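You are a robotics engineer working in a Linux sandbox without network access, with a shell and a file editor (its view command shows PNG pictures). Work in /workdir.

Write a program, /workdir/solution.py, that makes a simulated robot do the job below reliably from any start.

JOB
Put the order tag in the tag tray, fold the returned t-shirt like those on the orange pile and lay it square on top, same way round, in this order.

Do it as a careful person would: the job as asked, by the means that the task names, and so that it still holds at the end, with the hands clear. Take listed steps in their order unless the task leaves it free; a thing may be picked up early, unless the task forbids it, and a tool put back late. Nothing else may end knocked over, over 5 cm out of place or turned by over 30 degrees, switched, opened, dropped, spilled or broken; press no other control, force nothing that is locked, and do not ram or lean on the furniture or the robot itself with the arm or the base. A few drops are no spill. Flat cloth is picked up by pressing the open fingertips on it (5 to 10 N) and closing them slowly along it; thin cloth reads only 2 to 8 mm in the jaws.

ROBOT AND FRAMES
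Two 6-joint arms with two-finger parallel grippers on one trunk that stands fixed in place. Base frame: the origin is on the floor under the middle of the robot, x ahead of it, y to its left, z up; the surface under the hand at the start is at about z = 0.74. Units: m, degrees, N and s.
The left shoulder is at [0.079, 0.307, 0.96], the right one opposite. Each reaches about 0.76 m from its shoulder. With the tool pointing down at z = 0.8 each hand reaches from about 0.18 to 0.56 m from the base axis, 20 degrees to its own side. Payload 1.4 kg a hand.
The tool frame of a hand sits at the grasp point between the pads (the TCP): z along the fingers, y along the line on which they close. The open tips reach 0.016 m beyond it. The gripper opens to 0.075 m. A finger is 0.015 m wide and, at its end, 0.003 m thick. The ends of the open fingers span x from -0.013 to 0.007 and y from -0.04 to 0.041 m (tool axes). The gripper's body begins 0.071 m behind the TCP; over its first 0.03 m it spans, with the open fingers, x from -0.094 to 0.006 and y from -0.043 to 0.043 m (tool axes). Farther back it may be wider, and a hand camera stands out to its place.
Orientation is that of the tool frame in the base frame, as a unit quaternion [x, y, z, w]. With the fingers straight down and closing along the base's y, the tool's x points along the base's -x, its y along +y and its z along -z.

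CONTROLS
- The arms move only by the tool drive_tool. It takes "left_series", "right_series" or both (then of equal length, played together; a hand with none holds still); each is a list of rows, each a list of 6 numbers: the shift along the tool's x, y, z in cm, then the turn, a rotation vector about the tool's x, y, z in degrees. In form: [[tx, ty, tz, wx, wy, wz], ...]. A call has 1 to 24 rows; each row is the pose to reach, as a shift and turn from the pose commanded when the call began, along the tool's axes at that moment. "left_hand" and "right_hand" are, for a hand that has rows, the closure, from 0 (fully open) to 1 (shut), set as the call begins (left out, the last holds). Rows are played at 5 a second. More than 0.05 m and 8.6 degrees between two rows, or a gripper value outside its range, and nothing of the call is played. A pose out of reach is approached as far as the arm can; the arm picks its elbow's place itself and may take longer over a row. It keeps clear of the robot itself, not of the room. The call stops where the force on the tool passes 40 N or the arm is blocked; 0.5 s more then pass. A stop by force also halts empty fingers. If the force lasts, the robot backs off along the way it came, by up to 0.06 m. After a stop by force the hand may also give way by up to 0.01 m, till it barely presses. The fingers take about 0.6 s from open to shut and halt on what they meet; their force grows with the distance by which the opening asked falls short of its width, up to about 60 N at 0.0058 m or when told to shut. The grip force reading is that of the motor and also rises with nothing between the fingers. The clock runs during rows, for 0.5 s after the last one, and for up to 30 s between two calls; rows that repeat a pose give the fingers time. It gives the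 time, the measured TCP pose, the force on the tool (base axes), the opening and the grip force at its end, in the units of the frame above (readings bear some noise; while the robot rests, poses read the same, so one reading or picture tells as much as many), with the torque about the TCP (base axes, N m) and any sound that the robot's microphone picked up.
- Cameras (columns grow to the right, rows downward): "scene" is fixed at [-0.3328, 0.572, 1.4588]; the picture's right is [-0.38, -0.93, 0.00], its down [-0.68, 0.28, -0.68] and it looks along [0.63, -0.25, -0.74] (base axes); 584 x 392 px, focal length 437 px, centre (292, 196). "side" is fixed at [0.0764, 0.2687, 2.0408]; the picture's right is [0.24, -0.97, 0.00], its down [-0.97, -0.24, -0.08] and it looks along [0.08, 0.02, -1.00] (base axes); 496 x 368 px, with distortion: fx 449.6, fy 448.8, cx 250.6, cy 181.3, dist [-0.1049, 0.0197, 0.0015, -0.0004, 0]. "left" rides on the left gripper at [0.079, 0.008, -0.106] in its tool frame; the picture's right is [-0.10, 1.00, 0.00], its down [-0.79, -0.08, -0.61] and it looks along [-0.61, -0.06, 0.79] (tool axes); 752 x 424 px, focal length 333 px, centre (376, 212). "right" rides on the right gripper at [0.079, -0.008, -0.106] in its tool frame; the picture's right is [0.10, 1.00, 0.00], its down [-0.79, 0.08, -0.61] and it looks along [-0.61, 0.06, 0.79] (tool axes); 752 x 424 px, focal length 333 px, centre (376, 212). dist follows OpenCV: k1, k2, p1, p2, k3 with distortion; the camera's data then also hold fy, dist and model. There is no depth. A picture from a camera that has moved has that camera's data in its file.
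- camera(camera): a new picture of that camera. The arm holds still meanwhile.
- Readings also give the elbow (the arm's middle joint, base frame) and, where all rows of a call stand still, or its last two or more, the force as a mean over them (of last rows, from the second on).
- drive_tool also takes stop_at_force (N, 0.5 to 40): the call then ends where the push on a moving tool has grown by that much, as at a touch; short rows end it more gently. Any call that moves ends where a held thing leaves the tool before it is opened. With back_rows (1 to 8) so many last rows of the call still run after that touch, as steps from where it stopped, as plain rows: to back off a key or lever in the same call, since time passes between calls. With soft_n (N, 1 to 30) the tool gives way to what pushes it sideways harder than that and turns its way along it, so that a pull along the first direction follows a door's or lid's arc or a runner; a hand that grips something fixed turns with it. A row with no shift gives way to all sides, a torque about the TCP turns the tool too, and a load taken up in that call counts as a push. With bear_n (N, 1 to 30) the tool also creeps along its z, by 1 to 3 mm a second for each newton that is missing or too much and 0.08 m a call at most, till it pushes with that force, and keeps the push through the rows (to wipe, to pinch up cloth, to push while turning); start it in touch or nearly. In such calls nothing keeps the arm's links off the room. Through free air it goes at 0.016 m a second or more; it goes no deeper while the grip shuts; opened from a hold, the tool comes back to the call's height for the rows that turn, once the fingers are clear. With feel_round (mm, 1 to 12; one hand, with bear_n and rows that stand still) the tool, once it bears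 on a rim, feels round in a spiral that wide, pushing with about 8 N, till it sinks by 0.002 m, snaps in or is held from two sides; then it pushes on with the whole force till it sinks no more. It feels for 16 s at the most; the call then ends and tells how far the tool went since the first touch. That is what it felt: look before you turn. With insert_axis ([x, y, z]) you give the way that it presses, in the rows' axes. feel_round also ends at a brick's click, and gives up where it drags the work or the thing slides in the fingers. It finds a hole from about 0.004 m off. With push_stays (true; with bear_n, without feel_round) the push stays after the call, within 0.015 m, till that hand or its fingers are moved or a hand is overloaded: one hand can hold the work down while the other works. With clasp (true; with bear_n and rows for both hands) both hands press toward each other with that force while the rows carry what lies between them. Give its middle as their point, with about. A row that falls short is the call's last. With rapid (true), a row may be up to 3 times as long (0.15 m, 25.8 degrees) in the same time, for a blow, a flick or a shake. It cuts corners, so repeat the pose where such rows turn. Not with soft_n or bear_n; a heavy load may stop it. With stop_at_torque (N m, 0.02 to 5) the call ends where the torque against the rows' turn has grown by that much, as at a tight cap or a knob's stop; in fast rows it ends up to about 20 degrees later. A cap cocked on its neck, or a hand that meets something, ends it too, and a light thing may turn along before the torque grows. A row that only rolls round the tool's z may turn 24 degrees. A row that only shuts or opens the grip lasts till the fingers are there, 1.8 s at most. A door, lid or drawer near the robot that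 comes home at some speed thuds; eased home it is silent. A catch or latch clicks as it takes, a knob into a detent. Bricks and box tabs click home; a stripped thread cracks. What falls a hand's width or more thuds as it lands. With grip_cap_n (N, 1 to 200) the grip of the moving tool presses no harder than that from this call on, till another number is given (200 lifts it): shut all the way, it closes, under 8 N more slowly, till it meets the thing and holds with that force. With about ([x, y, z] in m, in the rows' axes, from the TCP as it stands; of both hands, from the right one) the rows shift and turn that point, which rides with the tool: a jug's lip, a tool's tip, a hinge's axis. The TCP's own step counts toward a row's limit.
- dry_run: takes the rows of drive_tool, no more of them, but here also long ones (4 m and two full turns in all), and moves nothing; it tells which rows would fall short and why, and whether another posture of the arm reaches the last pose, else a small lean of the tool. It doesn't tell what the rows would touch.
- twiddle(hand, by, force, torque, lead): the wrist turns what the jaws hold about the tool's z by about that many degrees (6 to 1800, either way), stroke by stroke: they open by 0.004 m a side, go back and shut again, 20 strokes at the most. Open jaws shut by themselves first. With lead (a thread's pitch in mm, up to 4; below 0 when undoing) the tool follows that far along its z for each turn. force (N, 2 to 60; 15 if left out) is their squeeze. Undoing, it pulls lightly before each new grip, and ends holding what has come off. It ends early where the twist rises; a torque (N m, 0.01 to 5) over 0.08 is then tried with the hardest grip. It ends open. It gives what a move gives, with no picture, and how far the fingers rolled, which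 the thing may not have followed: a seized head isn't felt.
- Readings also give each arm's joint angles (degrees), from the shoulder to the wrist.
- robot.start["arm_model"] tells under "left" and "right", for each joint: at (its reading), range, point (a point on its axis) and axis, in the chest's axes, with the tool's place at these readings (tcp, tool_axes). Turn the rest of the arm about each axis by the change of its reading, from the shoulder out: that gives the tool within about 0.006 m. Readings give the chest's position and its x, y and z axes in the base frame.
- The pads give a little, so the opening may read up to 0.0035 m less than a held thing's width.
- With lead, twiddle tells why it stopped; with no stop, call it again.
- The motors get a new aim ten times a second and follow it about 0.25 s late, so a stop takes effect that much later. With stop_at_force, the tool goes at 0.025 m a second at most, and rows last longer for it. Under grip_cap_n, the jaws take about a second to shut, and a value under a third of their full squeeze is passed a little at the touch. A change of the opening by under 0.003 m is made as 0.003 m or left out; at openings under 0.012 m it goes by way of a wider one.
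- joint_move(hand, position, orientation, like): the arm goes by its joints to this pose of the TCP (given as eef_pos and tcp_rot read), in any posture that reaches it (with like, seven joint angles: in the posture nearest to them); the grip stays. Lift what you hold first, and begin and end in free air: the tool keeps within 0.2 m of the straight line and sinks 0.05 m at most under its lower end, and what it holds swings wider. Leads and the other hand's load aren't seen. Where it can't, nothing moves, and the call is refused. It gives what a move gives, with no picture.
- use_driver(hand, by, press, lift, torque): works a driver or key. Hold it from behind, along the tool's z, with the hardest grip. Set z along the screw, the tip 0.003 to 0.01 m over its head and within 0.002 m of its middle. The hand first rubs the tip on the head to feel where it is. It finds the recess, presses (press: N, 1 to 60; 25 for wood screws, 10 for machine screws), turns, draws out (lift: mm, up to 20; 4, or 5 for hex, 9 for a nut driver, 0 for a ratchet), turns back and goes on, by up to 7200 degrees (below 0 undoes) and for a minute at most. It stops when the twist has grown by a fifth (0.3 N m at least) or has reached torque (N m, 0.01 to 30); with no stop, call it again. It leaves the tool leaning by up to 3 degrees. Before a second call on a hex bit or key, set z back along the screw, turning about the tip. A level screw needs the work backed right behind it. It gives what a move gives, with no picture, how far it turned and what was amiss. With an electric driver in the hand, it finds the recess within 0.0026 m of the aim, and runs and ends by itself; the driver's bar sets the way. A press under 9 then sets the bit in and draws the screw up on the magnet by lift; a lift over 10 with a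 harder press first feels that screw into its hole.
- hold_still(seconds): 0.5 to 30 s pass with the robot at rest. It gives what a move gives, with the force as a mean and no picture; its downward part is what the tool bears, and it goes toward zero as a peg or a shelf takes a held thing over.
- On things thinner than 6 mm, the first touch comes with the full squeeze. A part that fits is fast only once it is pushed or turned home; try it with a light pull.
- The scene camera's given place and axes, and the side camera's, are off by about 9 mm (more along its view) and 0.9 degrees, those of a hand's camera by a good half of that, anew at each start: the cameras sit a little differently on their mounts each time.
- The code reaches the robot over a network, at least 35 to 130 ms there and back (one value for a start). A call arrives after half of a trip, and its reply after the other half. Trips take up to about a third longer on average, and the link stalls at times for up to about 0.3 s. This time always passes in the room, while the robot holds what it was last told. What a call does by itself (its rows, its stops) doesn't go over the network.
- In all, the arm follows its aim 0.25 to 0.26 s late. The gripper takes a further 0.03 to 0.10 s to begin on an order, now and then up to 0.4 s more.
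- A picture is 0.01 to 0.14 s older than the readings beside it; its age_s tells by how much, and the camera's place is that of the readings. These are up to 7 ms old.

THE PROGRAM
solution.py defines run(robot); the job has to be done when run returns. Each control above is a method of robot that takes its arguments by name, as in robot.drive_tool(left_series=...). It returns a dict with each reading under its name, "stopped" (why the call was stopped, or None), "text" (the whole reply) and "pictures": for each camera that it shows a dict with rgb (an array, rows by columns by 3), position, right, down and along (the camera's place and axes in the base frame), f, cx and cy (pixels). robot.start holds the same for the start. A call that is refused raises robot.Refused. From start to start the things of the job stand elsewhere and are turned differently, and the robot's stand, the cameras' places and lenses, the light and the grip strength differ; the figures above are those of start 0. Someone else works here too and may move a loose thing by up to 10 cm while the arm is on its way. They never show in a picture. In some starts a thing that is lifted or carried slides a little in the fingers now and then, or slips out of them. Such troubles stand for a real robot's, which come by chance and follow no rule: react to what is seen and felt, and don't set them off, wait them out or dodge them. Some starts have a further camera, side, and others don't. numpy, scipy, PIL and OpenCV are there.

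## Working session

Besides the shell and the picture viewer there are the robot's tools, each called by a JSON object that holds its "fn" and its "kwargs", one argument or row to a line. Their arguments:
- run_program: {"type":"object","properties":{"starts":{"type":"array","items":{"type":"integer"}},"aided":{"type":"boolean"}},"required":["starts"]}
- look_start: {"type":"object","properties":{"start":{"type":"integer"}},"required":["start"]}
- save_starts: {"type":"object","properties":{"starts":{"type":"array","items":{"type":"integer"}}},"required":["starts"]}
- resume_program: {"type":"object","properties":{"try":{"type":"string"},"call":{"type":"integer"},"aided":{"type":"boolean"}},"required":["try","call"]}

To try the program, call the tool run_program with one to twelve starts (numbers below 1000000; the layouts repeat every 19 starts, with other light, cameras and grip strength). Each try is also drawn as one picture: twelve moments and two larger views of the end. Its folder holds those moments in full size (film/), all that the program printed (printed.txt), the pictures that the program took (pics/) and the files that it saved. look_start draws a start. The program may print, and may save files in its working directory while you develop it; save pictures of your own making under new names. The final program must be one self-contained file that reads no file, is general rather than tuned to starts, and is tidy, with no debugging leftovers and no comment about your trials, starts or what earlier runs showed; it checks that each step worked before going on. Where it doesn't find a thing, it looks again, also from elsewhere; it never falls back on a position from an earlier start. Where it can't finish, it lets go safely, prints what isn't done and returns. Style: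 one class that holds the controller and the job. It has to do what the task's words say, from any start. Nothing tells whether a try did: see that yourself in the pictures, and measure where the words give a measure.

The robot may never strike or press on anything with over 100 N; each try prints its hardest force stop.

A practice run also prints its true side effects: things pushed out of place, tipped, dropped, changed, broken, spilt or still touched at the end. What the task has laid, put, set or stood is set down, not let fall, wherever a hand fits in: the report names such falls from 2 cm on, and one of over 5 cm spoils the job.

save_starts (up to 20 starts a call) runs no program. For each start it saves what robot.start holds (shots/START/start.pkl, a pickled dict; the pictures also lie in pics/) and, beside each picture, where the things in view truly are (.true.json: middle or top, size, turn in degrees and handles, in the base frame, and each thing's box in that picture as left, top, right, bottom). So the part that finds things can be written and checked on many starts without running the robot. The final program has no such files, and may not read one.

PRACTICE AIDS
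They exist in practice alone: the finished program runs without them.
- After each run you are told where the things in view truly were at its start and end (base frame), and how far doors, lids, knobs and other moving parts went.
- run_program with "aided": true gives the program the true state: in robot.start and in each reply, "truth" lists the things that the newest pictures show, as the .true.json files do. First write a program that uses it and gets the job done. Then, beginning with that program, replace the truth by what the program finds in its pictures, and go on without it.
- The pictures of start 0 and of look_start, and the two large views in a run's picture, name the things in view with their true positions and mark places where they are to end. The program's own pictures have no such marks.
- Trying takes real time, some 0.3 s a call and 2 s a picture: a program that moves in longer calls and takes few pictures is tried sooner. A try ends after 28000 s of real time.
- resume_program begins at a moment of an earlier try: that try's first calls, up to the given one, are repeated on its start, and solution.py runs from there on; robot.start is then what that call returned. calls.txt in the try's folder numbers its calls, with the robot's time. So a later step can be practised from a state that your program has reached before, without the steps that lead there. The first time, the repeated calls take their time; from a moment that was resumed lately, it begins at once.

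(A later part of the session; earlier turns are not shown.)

```bash
cd /workdir; ls; wc -l src/*.py; cat mk.sh; cat src/z_dev.py
```

```text
__pycache__
dev
mk.sh
pics
runs
shots
solution.py
src
src_v1
src_v2
src_v3
src_v4
src_v5
src_v6
src_v7
src_v8
start0
tmp
   424 src/a_motion.py
   329 src/b_seeing.py
   116 src/c_tag.py
   541 src/d_cloth.py
   130 src/e_fold.py
   355 src/f_pile.py
   134 src/g_job.py
     4 src/i_run.py
     1 src/s14.py
     1 src/s4.py
     6 src/x1.py
    10 src/x10.py
     1 src/x11.py
     5 src/x12.py
    43 src/x13.py
    28 src/x2.py
    16 src/x3.py
    29 src/x4.py
    22 src/x5.py
    20 src/x6.py
     6 src/x7.py
    17 src/x8.py
    19 src/x9.py
   101 src/z_dev.py
  2358 total
#!/bin/bash
cd /workdir; cat src/[a-h]_*.py src/z_dev.py "$@" > solution.py; python -m py_compile solution.py


import pickle, time, traceback
class Budget(Exception): pass
BUDGET=10; CALLS=950
class Dev(ShirtFolder):
    def __init__(s, robot):
        super().__init__(robot); s.n=0; s.f=open('trace.txt','w'); s.lf=open('log.pkl','wb'); s.truth={}; s.keep(robot.start); s.t0=time.time()
        s.dump('start',None,{k:v for k,v in robot.start.items() if k!='pictures'},list(robot.start['pictures']))
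    def keep(s,r):
        for t in r.get('truth') or []:
            if t['name'].startswith('folded') and t['centre'][2]<0.785: continue
            s.truth[t['name']]=t
    def dump(s,*a): pickle.dump((s.n,)+a,s.lf); s.lf.flush()
    def say(s,*a): print(f"[{s.n}] t={s.reading['time_s']:.0f}/{time.time()-s.t0:.0f}",*[np.round(x,3) if isinstance(x,(np.ndarray,float)) else x for x in a],file=s.f,flush=True)
    def call(s,control,**k):
        if s.n>CALLS: raise Budget()
        r=super().call(control,**k); s.n+=1; s.keep(r); s.lastreply=r
        d={a:b for a,b in r.items() if a not in('pictures','text')}
        if control=='camera':
            p=dict(r['pictures'][k['camera']]); p['rgb']=cv2.imencode('.jpg',p['rgb'][:,:,::-1],[1,96,cv2.IMWRITE_JPEG_SAMPLING_FACTOR,cv2.IMWRITE_JPEG_SAMPLING_FACTOR_444])[1]; d['pictures']={k['camera']:p}
        s.dump(control,k,d,dict(s.command))
        if r.get('stopped'): s.say('STOP',r['stopped'])
        return r
    def keep_track(s,hand,*a):
        c=s.command[hand]; ok=super().keep_track(hand,*a)
        if not ok: s.say('SHORT',hand,'cmd',c[0],'read',s.read_pose(hand)[0],s.angle_between(c[1],s.read_pose(hand)[1]),s.reading[hand+'_wrist_force'])
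        return ok
    def data(s,tag,d): s.dump('data',tag,d,None)
    def watch(s,*a,**k):
        sh=super().watch(*a,**k); s.record(sh); return sh
    def record(s,sh,**k):
        t=s.truth.get('returned t-shirt',{}); s.data('shirt',dict(outline=sh['outline'],print=sh['print'],truth=t,views=[v['n'] for v in sh['views']],**k)); s.say('shirt area',sh['area'],'open',t.get('lies_open'))
    def shoot(s,c):
        v=super().shoot(c); v['n']=s.n; return v
    def realign(s,h,*a):
        r=super().realign(h,*a); s.ra[h]=r; return r
    ra={}
    def pinch(s,poses,*a,**k):
        ok=super().pinch(poses,*a,**k); s.data('pinch',{h:p[0]+0.015*p[1][:,2] for h,p in poses.items()})
        for h,p in poses.items(): s.say('pinch',h,p[0][:2],'shift',np.round(s.ra[h]*1000),'miss',np.round((s.actual(h)[0]-p[0]-np.r_[s.ra[h],0])*1000),'tilt',round(np.degrees(np.arccos(-p[1][2,2]))),'w',s.grip_width(h))
        return ok
    def set_jaws(s,hands,opening,**k):
        r=super().set_jaws(hands,opening,**k)
        if 'bear_n' in k and not all(map(s.has_cloth,hands)): s.say('EMPTY',[h for h in hands if not s.has_cloth(h)])
        return r
    def judge(s):
        if 'returned t-shirt' not in s.truth: return
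        t=s.truth['returned t-shirt']; p=s.truth['folded orange t-shirt']; p=(*p['centre'][:2],p['yaw']+90); L=lambda x:np.round(1000*s.to_local(p,x)).astype(int).tolist()
        s.say('JUDGE corners',L(t['corners']),'neck',L(t['neck']),'own',L(t['own_corners']),'z',[round(1000*(c[2]-.802)) for c in t['own_corners']+[t['neck']]],'top',round(t['top_z']-.802,3))
    def piles(s):
        T=sorted([t for t in s.lastreply.get('truth') or [] if t['name'].startswith('folded')],key=lambda t:-t['centre'][2]); T=[(*t['centre'][:2],t['yaw']+90) for t in T]
        return T and (np.round(T[0],3), [np.round(np.r_[1000*s.to_local(T[0],t[:2]),t[2]-T[0][2]]).tolist() for t in T[1:]])
    def track_pile(s,*a,**k):
        g=s.places['pile']; V=super().track_pile(*a,**k); s.say('pile guess',g,'seen',s.places['pile'],*s.piles()); return V
    def bear_down(s,h,*a):
        r=super().bear_down(h,*a); s.fs.append(round(s.reading[h+'_wrist_force'][2])); return r
    def drag_pile(s,h,way,*a):
        s.fs=[]; super().drag_pile(h,way,*a); s.say('drag',h,way[0][0],way[-1][0],'tilt',[round(np.degrees(np.arccos(-p[1][2,2]))) for p in way],s.fs)
    def lay_out(s,*a):
        s.say('lay',*a); s.lays+=1; return super().lay_out(*a)
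    lays=0
    def plan_grasp(s,*a):
        if s.lays>=BUDGET: raise Budget()
        g=super().plan_grasp(*a); s.say('grasp',g and g[0]); return g
    def lift_and_stretch(s,*a):
        w=super().lift_and_stretch(*a); s.say('width',w); return w
    def fetch(s,*a): s.say('fetch'); s.lays+=1; return super().fetch(*a)
    def set_down(s): s.say('SETDOWN',s.holding); return super().set_down()
    def spread(s,*a):
        r=super().spread(*a); s.state('flat'); s.say('FLAT',r[1]); return r
    def fold_sides(s,*a):
        r=super().fold_sides(*a); s.state('strip'); s.say('STRIP'); return r
    def is_neat(s,sh,pk):
        r=super().is_neat(sh,pk); sun=s.read_print(sh['views'],s.place_in(pk,PILE_SUN),0.02); s.state('packet')
        s.say('PACKET',r,pk,'out',np.percentile(s.outside(pk,sh['outline']),98),'sun',None if sun is None else np.r_[s.to_local(pk,sun),sun[2]-pk[2]]); return r
    def slide_tray(s,g):
        s.say('tray from',s.places['tray'],'to',g); r=super().slide_tray(g); t=s.truth.get('tag tray',{}); s.say('TRAY',r,s.places['tray'],t.get('centre'),t.get('yaw')); s.state('tray'); return r
    def slide_pile(s,g,*a):
        s.say('pile to',g); r=super().slide_pile(g,*a); s.say('SLID',r,s.places['pile']-g); s.state('slid')
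        if not a: s.data('snap',[v['n'] for v in s.view_pile(None)]); s.judge()
        return r
    def inspect_pile(s):
        r=super().inspect_pile(); s.say('INSPECT',r,s.sun); s.state('laid'); s.judge(); s.say(*s.piles()); return r
    def persist(s,step,tries):
        def logged():
            s.say('STEP',step.__name__)
            try: step()
            except Exception as e: s.say('FAILED',traceback.format_exc()[-700:] if not isinstance(e,RuntimeError) else repr(e)); raise
            s.state(step.__name__)
        logged.__name__=step.__name__
        return super().persist(logged,tries)
    def state(s,tag): s.dump('state',tag,{k:v for k,v in s.__dict__.items() if k in('errors','places','table','truth','holding','homes','sun','sizes','fixtures')},None)
def run(robot):
    s=Dev(robot)
    try: main(s)
    except Exception: s.say(traceback.format_exc())
    s.state('end'); s.say('end')
def restore(s,errors,places,table):
    s.errors={k:np.array(v) for k,v in errors.items()}; s.places={k:np.array(v) for k,v in places.items()}; s.table=np.array(table)
    s.fixed_cameras=[k for k in errors if k not in HANDS]; s.fixtures=[*ROBOT_PARTS,s.wall()]; s.state('restored')
```

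```bash
cd /workdir; cat src/a_motion.py
```

```text
"""Put the order tag in its tray, then spread, fold and pile the returned t-shirt."""
import functools
import itertools

import cv2
import numpy as np
from scipy import ndimage
from scipy.spatial.transform import Rotation

# The robot: lengths in m, angles in degrees.
HANDS = ('left', 'right')
SIDES = {'left': 1, 'right': -1}
BASE = {'left': np.array([0.06, 0.3, 0.96]), 'right': np.array([0.06, -0.3, 0.96])}
TOOL_DOWN = np.diag([-1.0, 1.0, -1.0])
UP = np.array([0.0, 0.0, 1.0])
WRIST = np.array([-0.044, 0.0, -0.1663])
JOINT_LOW = np.array([-134.0, -84.0, 38.0, -84.0, -84.0, -113.0])
JOINT_HIGH = np.array([134.0, 114.0, 170.0, 84.0, 84.0, 113.0])
FINGER_TIP = 0.015
FULL_OPENING = 0.075
# Balls (x, y, z, radius in the tool frame) round the gripper's rail, camera and wrist.
TOOL_BALLS = np.array([[-0.044, 0.0, -0.105, 0.045], [-0.044, 0.065, -0.1, 0.032], [-0.044, -0.065, -0.1, 0.032],
                       [0.083, 0.0, -0.113, 0.03], [-0.044, 0.0, -0.166, 0.05]])
# Balls round the forearm, the wrist and the tool, each in its own frame, which the other arm has to keep out of.
ARM_BALLS = (np.array([[-0.012, 0.0, -0.012, 0.064], [0.008, 0.0, 0.047, 0.081], [0.116, 0.0, 0.06, 0.042],
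                       [0.185, 0.0, 0.064, 0.043], [0.243, 0.0, 0.06, 0.052]]),
             np.array([[0.065, 0.0, -0.067, 0.04]]),
             np.array([[-0.04, 0.0, -0.15, 0.036], [-0.077, 0.053, -0.066, 0.02], [-0.077, -0.053, -0.066, 0.02],
                       [-0.04, 0.0, -0.09, 0.035], [0.084, 0.0, -0.12, 0.024], [0.0, 0.0, -0.012, 0.04]]))
# Corners of the shut fingers' end, and of the fingers where they are widest, in the tool frame.
FINGER_END = np.array([[x, y, 0.016] for x in (-0.013, 0.007) for y in (-0.003, 0.003)])
FINGER_BODY = np.array([[x, y, -0.055] for x in (-0.08, 0.007) for y in (-0.034, 0.034)])
# Boxes are (x, y, turn, length, width, bottom, top).
MOUNTING_PLATE = (0.052, 0.0, 0.0, 0.225, 0.83, 0.8, 0.912)
MAST = (-0.05, 0.0, 0.0, 0.22, 0.14, 0.0, 2.0)
ROBOT_PARTS = [MOUNTING_PLATE, MAST, *((*base[:2], 0.0, 0.13, 0.13, 0.84, 1.02) for base in BASE.values())]

# The things of the job: length, width, height.
TABLE_Z = 0.74
SIZES = {'tray': (0.15, 0.14, 0.035), 'tag': (0.062, 0.04, 0.018), 'pile': (0.212, 0.182, 0.058)}
CORNER_RADIUS = {'tray': 0.01, 'tag': 0.002, 'pile': 0.02}
PILE_FOOT = np.array([0.229, 0.189])
PILE_GYRATION = 0.073  # how far from its middle the table's friction acts on it
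PILE_SUN = (-0.052, 0.0, 0.0)  # the print on the top shirt; the collar is towards x
SUN_RAYS = 10
PILE_RIM = PILE_FOOT / 2 * np.array([(x, y) for x in (-1, -0.5, 0, 0.5, 1) for y in (-1, -0.5, 0, 0.5, 1)
                                     if 1 in (abs(x), abs(y))])

# Half the outline of the spread t-shirt: along it from the hem, and across it from its middle line.
HALF_SHIRT = np.array([[0.0, 0.157], [0.25, 0.157], [0.248, 0.2], [0.338, 0.234], [0.385, 0.125], [0.432, 0.052]])
SHIRT = np.vstack([HALF_SHIRT, [[0.423, 0.0]], HALF_SHIRT[::-1] * [1, -1]])
BODY = np.array([[0.0, 0.155], [0.36, 0.155], [0.42, 0.07], [0.42, -0.07], [0.36, -0.155], [0.0, -0.155]])
SHIRT_SUN = np.array([0.258, 0.0])
HEAP_AREA = 0.065
# Lays that a hold is from the one for folding, by what the left and right hands have and whether the back faces the robot.
LAYS_LEFT = {('hem', 'hem', True): 0.0, ('sleeve', 'sleeve', False): 0.7,
             ('sleeve', 'sleeve', True): 3.0, ('hem', 'hem', False): 3.2}
FOLD_AT = 0.091  # from the middle line to the folded sides
COLLAR_END = np.array([[0.405, FOLD_AT], [0.432, 0.052], [0.423, 0.0], [0.432, -0.052], [0.405, -FOLD_AT]])
STRIP = np.vstack([[0.0, FOLD_AT], COLLAR_END, [0.0, -FOLD_AT]])
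ONE_SIDE_IN = np.vstack([STRIP[:4], SHIRT[-6:]])
PACKET = (0.214, 0.184, 0.022)  # the folded t-shirt's length, width and height
HALF_FOLD_AT = 0.211
LOADED_PILE = (*SIZES['pile'][:2], SIZES['pile'][2] + PACKET[2])

CELL = 0.0025
PINCH_REACH = 0.63
HIGH_REACH = 0.7
HANG_HEIGHT = 0.53
LAY_WIDTH = 0.44
ARMS_GAP = 0.02
MOST_LAYS = 16
MOST_TRIES = 5
MOST_PUSHES = 32
PUSH_FRICTION = 0.15
PUSH_COST = 0.004  # what a push has to gain to be worth it
SLIDE_PRESS = 22  # N
SLIDE_OPENING = 0.06

# What a pixel shows.
OTHER, TABLE, TRAY, CLOTH, TAG, PRINT = range(6)
COLOUR = {'tray': TRAY, 'tag': TAG, 'pile': CLOTH}


class ShirtFolder:
    """Two-armed controller and the job that it does."""

    def __init__(self, robot):
        self.robot = robot
        self.reading = robot.start
        self.command = {hand: self.read_pose(hand) for hand in HANDS}
        self.holding = dict.fromkeys(HANDS, False)
        self.fixed_cameras = [name for name in robot.start['pictures'] if name not in HANDS]
        # Per camera: its turn and shift on the mount, then the offsets of its arm's joints.
        self.errors = {name: np.zeros(12) for name in (*HANDS, *self.fixed_cameras)}
        self.places = {}
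        self.sizes = dict(SIZES)
        self.sun = np.array(PILE_SUN)  # the place of the topmost print, in the pile's frame
        self.homes = {}  # where the things stood that have been moved aside
        self.push_slack = {}  # per side of the pile, how much of a push's stroke is lost
        self.leniencies = itertools.count(0.0, 0.003)
        self.leniency = 0.0  # added to the tolerances for the folds; it grows with every new beginning
        self.table = None
        self.fixtures = ROBOT_PARTS
        self.chance = np.random.default_rng(0)

    # ------------------------------------------------------------------ geometry

    @staticmethod
    def turn(axis, angle):
        """Rotation matrix about the x, y or z axis (0, 1 or 2)."""
        cos, sin = np.cos(np.radians(angle)), np.sin(np.radians(angle))
        i, j = (axis + 1) % 3, (axis + 2) % 3
        matrix = np.eye(3)
        matrix[i, i], matrix[i, j], matrix[j, i], matrix[j, j] = cos, -sin, sin, cos
        return matrix

    @staticmethod
    def direction(angle):
        return np.array([np.cos(np.radians(angle)), np.sin(np.radians(angle))])

    @staticmethod
    def bearing(vector):
        return np.degrees(np.arctan2(vector[1], vector[0]))

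    @staticmethod
    def wrap(angle, period=360):
        return (angle + period / 2) % period - period / 2

    @staticmethod
    def point(xy, height):
        """The point at a height above the table."""
        return np.array([xy[0], xy[1], TABLE_Z + height])

    @staticmethod
    def between(first, second, share):
        """The pose a share of the way from one pose to another."""
        turn = Rotation.from_matrix(first[1].T @ second[1]).as_rotvec()
        return first[0] + share * (second[0] - first[0]), first[1] @ Rotation.from_rotvec(share * turn).as_matrix()

    @staticmethod
    def angle_between(first, second):
        return np.degrees(np.arccos(np.clip((np.trace(first.T @ second) - 1) / 2, -1, 1)))

    def to_base(self, place, local):
        """Points of the frame at place (x, y, turn), in the base frame."""
        return np.asarray(local) @ self.turn(2, place[2])[:2, :2].T + np.asarray(place[:2])

    def to_local(self, place, points):
        return (np.asarray(points)[..., :2] - np.asarray(place[:2])) @ self.turn(2, place[2])[:2, :2]

    def place_in(self, place, local):
        """A place given in the frame at another place, in the base frame."""
        return np.r_[self.to_base(place, local[:2]), place[2] + local[2]]

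    def outside(self, box, points):
        """How far points lie outside a box's footprint; negative within it."""
        excess = np.abs(self.to_local(box, points)) - np.array(box[3:5]) / 2
        return np.linalg.norm(np.maximum(excess, 0), axis=-1) + np.minimum(excess.max(axis=-1), 0)

    def box_of(self, thing):
        length, width, height = self.sizes[thing]
        return (*self.places[thing], length, width, TABLE_Z, TABLE_Z + height)

    def obstacles(self, things=('tray', 'pile')):
        return [self.box_of(thing) for thing in things if thing in self.places]

    # ---------------------------------------------------------------- kinematics

    def attitude(self, heading, tilt=0.0):
        """Fingers down, tilted towards a heading and closing level, across it."""
        return self.turn(2, heading) @ self.turn(1, -tilt) @ TOOL_DOWN

    def azimuth(self, hand, position):
        return self.bearing(np.asarray(position[:2]) - BASE[hand][:2])

    @staticmethod
    def radius(hand, positions):
        return np.linalg.norm(np.asarray(positions)[..., :2] - BASE[hand][:2], axis=-1)

    def joints_for(self, hand, position, axes):
        """The six joint angles of a pose; beyond the arm's length, those of the stretched arm."""
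        wrist = position + axes @ WRIST - BASE[hand]
        swing = self.bearing(wrist)
        local = self.turn(2, -swing) @ axes @ TOOL_DOWN
        pitch = np.arctan2(local[0, 2], local[2, 2])
        out = np.hypot(wrist[0], wrist[1]) - 0.02 + 0.074 * np.sin(pitch)
        up = wrist[2] + 0.074 * np.cos(pitch)
        upper, fore = 0.264, np.hypot(0.245, 0.06)
        cosine = min(1.0, max(-1.0, (out ** 2 + up ** 2 - upper ** 2 - fore ** 2) / (2 * upper * fore)))
        bend = np.arccos(cosine)
        shoulder = np.arctan2(out, up) - np.arctan2(fore * np.sin(bend), upper + fore * cosine)
        elbow = bend + np.arctan2(0.06, 0.245)
        return np.array([swing, *np.degrees([shoulder, elbow, pitch + np.pi - shoulder - elbow,
                                             -np.arcsin(np.clip(local[1, 2], -1, 1)),
                                             np.arctan2(local[1, 0], local[1, 1])])])

    def chain(self, hand, joints):
        """The poses of the forearm, the wrist and the tool at these joint angles."""
        axes = self.turn(2, joints[0])
        shoulder = BASE[hand] + 0.02 * axes[:, 0]
        axes = axes @ self.turn(1, joints[1])
        forearm = shoulder + 0.264 * axes[:, 2], axes @ self.turn(1, joints[2] - 90)
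        wrist = forearm[0] + forearm[1] @ [0.245, 0.0, 0.06], forearm[1] @ self.turn(1, joints[3] - 90)
        axes = wrist[1] @ self.turn(0, joints[4]) @ self.turn(2, joints[5]) @ TOOL_DOWN
        return forearm, wrist, (wrist[0] - 0.074 * wrist[1][:, 2] - axes @ WRIST, axes)

    def offset(self, hand, pose, sign):
        """A pose as read turned into the true one (sign 1), or back (sign -1)."""
        return self.chain(hand, self.joints_for(hand, *pose) + sign * self.errors[hand][6:])[2]

    def read_pose(self, hand):
        return (np.array(self.reading[hand + '_eef_pos'], float),
                Rotation.from_quat(self.reading[hand + '_tcp_rot']).as_matrix())

    def actual(self, hand):
        return self.offset(hand, self.read_pose(hand), 1)

    def aimed(self, hand):
        return self.offset(hand, self.command[hand], 1)

    def within_joints(self, hand, position, axes):
        joints = self.joints_for(hand, position, axes) - self.errors[hand][6:]
        return (joints > JOINT_LOW).all() and (joints < JOINT_HIGH).all()

    def reaches(self, hand, position, axes, things=('tray', 'pile')):
        """Whether the arm can take a pose with its gripper's body clear of the room."""
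        if not self.within_joints(hand, position, axes):
            return False
        centres, radii = position + TOOL_BALLS[:, :3] @ axes.T, TOOL_BALLS[:, 3]
        if (centres[:, 2] - radii).min() < TABLE_Z + 0.008:
            return False
        for box in self.fixtures + self.obstacles(things):
            rise = np.maximum(0, np.maximum(centres[:, 2] - box[6], box[5] - centres[:, 2]))
            if (rise < radii + 0.005).any() and (
                    np.hypot(np.maximum(self.outside(box, centres), 0), rise) < radii + 0.005).any():
                return False
        return True

    def lean(self, hand, position, axes):
        """The pose with these axes leaned in the arm's plane as little as it needs, or None."""
        position = np.asarray(position, float)
        plane = self.turn(2, self.azimuth(hand, position))
        for angle in itertools.chain([0], *((step, -step) for step in range(2, 42, 2)), range(42, 126, 2)):
            leaned = plane @ self.turn(1, -angle) @ plane.T @ axes
            if self.reaches(hand, position, leaned):
                return position, leaned
        return None

    def stance(self, hand, position, roll=0.0, tilt=0.0):
        """The most upright pose at a position, rolled away from the arm's plane, or None."""
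        axes = self.attitude(self.azimuth(hand, position), tilt) @ self.turn(2, -roll)
        return next(filter(None, (self.lean(hand, position, self.turn(1, back) @ axes) for back in (0, 12, 24, 36))), None)

    def level_stance(self, hand, position, headings, most_tilt=38):
        """The first pose with level fingertips, at one of the headings, that also has room above."""
        for heading in headings:
            for tilt in sorted(range(-38, most_tilt + 1, 2), key=abs):
                axes = self.attitude(heading, tilt)
                if all(self.reaches(hand, position + rise * UP, axes) for rise in (-0.004, 0.04)):
                    return position, axes
        return None

    def balls(self, hand, pose):
        links = self.chain(hand, self.joints_for(hand, *pose))
        return np.vstack([np.c_[position + balls[:, :3] @ axes.T, balls[:, 3]]
                          for (position, axes), balls in zip(links, ARM_BALLS)])

    def arms_gap(self, poses):
        """The room between the two arms at these poses."""
        left, right = (self.balls(hand, poses[hand]) for hand in HANDS)
        return (np.linalg.norm(left[:, None, :3] - right[:, :3], axis=2) - left[:, None, 3] - right[:, 3]).min()

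    def least_gap(self, ways):
        """The least room between the arms while they follow their waypoints; one with a single one stays there."""
        count = max(map(len, ways.values()))
        ways = {hand: way + way[-1:] * (count - len(way)) for hand, way in ways.items()}
        return min(self.arms_gap({hand: self.between(way[leg], way[leg + 1], share) for hand, way in ways.items()})
                   for leg in range(count - 1) for share in (0.25, 0.5, 0.75, 1.0))

    # -------------------------------------------------------------------- motion

    def call(self, control, **arguments):
        reply = getattr(self.robot, control)(**arguments)
        if 'left_eef_pos' in reply:
            self.reading = reply
        return reply

    def rows_through(self, ways, speed):
        """Poses, a fifth of a second apart, that lead the hands through their waypoints together."""
        now = {hand: self.aimed(hand) for hand in ways}
        rows = {hand: [now[hand]] for hand in ways}
        stride, swing = speed / 5, 8.2 * max(1.0, speed / 0.24)

        def steps(first, second, slack):
            return int(np.ceil(max(1e-6, *(max(np.linalg.norm(second[hand][0] - first[hand][0]) / (slack * stride),
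                                               self.angle_between(first[hand][1], second[hand][1]) / swing)
                                           for hand in ways))))

        for waypoints in zip(*ways.values()):
            if any(pose is None for pose in waypoints):
                raise RuntimeError('a place is out of reach')
            goal = dict(zip(ways, waypoints))
            count = steps(now, goal, 1.0)
            for step in range(1, count + 1):
                last = {hand: rows[hand][-1] for hand in ways}
                poses = {hand: self.between(now[hand], goal[hand], step / count) for hand in ways}
                if step < count:
                    poses = {hand: self.lean(hand, *pose) or pose for hand, pose in poses.items()}
                parts = steps(last, poses, 1.001)
                for hand in ways:
                    rows[hand] += [self.between(last[hand], poses[hand], (part + 1) / parts) for part in range(parts)]
            now = goal
        return {hand: poses[1:] for hand, poses in rows.items()}

    def move(self, ways, speed=0.235, opening=None, lag=0.035, **options):
        """Lead hands through waypoints; whether they got to the end."""
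        rows = self.rows_through(ways, speed)
        if speed > 0.24:
            options['rapid'] = True
        for start in range(0, len(next(iter(rows.values()))), 24):
            arguments = dict(options)
            for hand, poses in rows.items():
                position, axes = self.command[hand]
                poses = [self.offset(hand, pose, -1) for pose in poses[start:start + 24]]
                arguments[hand + '_series'] = [
                    [*(100 * axes.T @ (spot - position)).tolist(),
                     *Rotation.from_matrix(axes.T @ turned).as_rotvec(degrees=True).tolist()] for spot, turned in poses]
                if opening is not None:
                    arguments[hand + '_hand'] = 1 - opening / FULL_OPENING
                self.command[hand] = poses[-1]
            stopped = self.call('drive_tool', **arguments)['stopped']
            if not all([self.keep_track(hand, stopped, 'bear_n' in options, lag) for hand in rows]):
                return False
        return True

    def keep_track(self, hand, stopped, bearing, lag):
        """Square the remembered command with the readings; False if the call fell short."""
        command, read = self.command[hand], self.read_pose(hand)
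        if bearing and not stopped:
            way = command[1][:, 2]
            self.command[hand] = command[0] + way * (way @ (read[0] - command[0]) + 0.005), command[1]
        elif stopped or np.linalg.norm(command[0] - read[0]) > lag or self.angle_between(command[1], read[1]) > 290 * lag:
            self.command[hand] = read
            return False
        elif not self.holding[hand] and read[0][2] > TABLE_Z + 0.05:
            self.command[hand] = self.between(command, read, 0.2)
        return True

    def set_jaws(self, hands, opening, **options):
        return self.move({hand: [self.aimed(hand)] for hand in hands}, opening=opening, **options)

    def way_over(self, hand, goal, height):
        """Waypoints to a pose: up to a height, round the shoulder and down."""
        start = self.aimed(hand)
        ends = [self.lean(hand, np.array([*pose[0][:2], max(pose[0][2], TABLE_Z + height)]), pose[1]) or pose
                for pose in (start, goal)]
        first, last = (self.joints_for(hand, *pose) for pose in ends)
        way = [ends[0]]
        for share in (0.25, 0.5, 0.75):
            position, axes = self.chain(hand, first + share * (last - first))[2]
            position[2] = max(position[2], TABLE_Z + height)
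            way.append(self.lean(hand, position, axes) or (position, axes))
        return [pose for pose, before in zip(way + [ends[1], goal], [start] + way + [ends[1]])
                if pose is goal or np.linalg.norm(pose[0] - before[0]) > 0.002
                or self.angle_between(pose[1], before[1]) > 1]

    def gap_on_way(self, hand, way, still):
        """The least room that a hand's way leaves to the other arm, which stays at a pose."""
        return self.least_gap({hand: [self.aimed(hand), *way], self.other(hand): [still]})

    def is_clear(self, hand, way):
        """Whether a hand's way leaves the other arm enough room, or no less than it has."""
        now = {hand: self.aimed(hand) for hand in HANDS}
        return self.gap_on_way(hand, way, now[self.other(hand)]) > min(0.04, max(self.arms_gap(now) - 0.003, 0.012))

    def step_apart(self):
        """Move both hands a little, never downward, so that the arms get more room."""
        now, options = {hand: self.aimed(hand) for hand in HANDS}, []
        for _ in range(60):
            ways = {hand: [pose, self.lean(hand, pose[0] + self.chance.uniform((-0.06, -0.06, 0.01), 0.06), pose[1])]
                    for hand, pose in now.items()}
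            if all(way[1] and self.angle_between(way[0][1], way[1][1]) < 25 for way in ways.values()):
                goal = {hand: way[1] for hand, way in ways.items()}
                options.append((min(self.least_gap(ways), 0.05) + 0.5 * min(self.arms_gap(goal), 0.08), goal))
        if options:
            self.move({hand: [pose] for hand, pose in max(options, key=lambda option: option[0])[1].items()}, 0.15)

    def travel(self, hand, goal, height=0.13, opening=None, speed=0.4):
        """Take an empty hand to a pose, moving the other one aside if it is in the way."""
        if goal is None:
            raise RuntimeError('a place is out of reach')
        other = self.other(hand)
        for _ in range(6):
            way = self.way_over(hand, goal, height)
            clear = self.is_clear(hand, way)
            if not clear and not self.holding[other]:
                aside = self.way_over(other, self.rest_pose(other), 0.2)
                clear = self.is_clear(other, aside) and self.move({other: aside}, speed)
            if clear and self.move({hand: way}, speed, opening):
                return
            self.step_apart()
        raise RuntimeError('an arm is held up on its way')

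    def raise_hands(self, hands, rise):
        poses = {hand: self.aimed(hand) for hand in hands}
        return self.move({hand: [self.lean(hand, position + rise * UP, axes) or (position + rise * UP, axes)]
                          for hand, (position, axes) in poses.items()})

    @staticmethod
    def other(hand):
        return HANDS[hand == 'left']

    def raised(self, hand, azimuth, radius, height, roll=0.0, tilt=0.0):
        """A pose in the air, given round the shoulder."""
        return self.stance(hand, self.point(BASE[hand][:2] + radius * self.direction(azimuth), height), roll, tilt)

    def rest_pose(self, hand):
        return self.raised(hand, 45 if hand == 'left' else -45, 0.24, 0.3)

    def rest(self, hands=HANDS):
        for hand in sorted(hands, key=lambda hand: -self.gap_on_way(
                hand, self.way_over(hand, self.rest_pose(hand), 0.2), self.aimed(self.other(hand)))):
            self.travel(hand, self.rest_pose(hand), 0.2)
```

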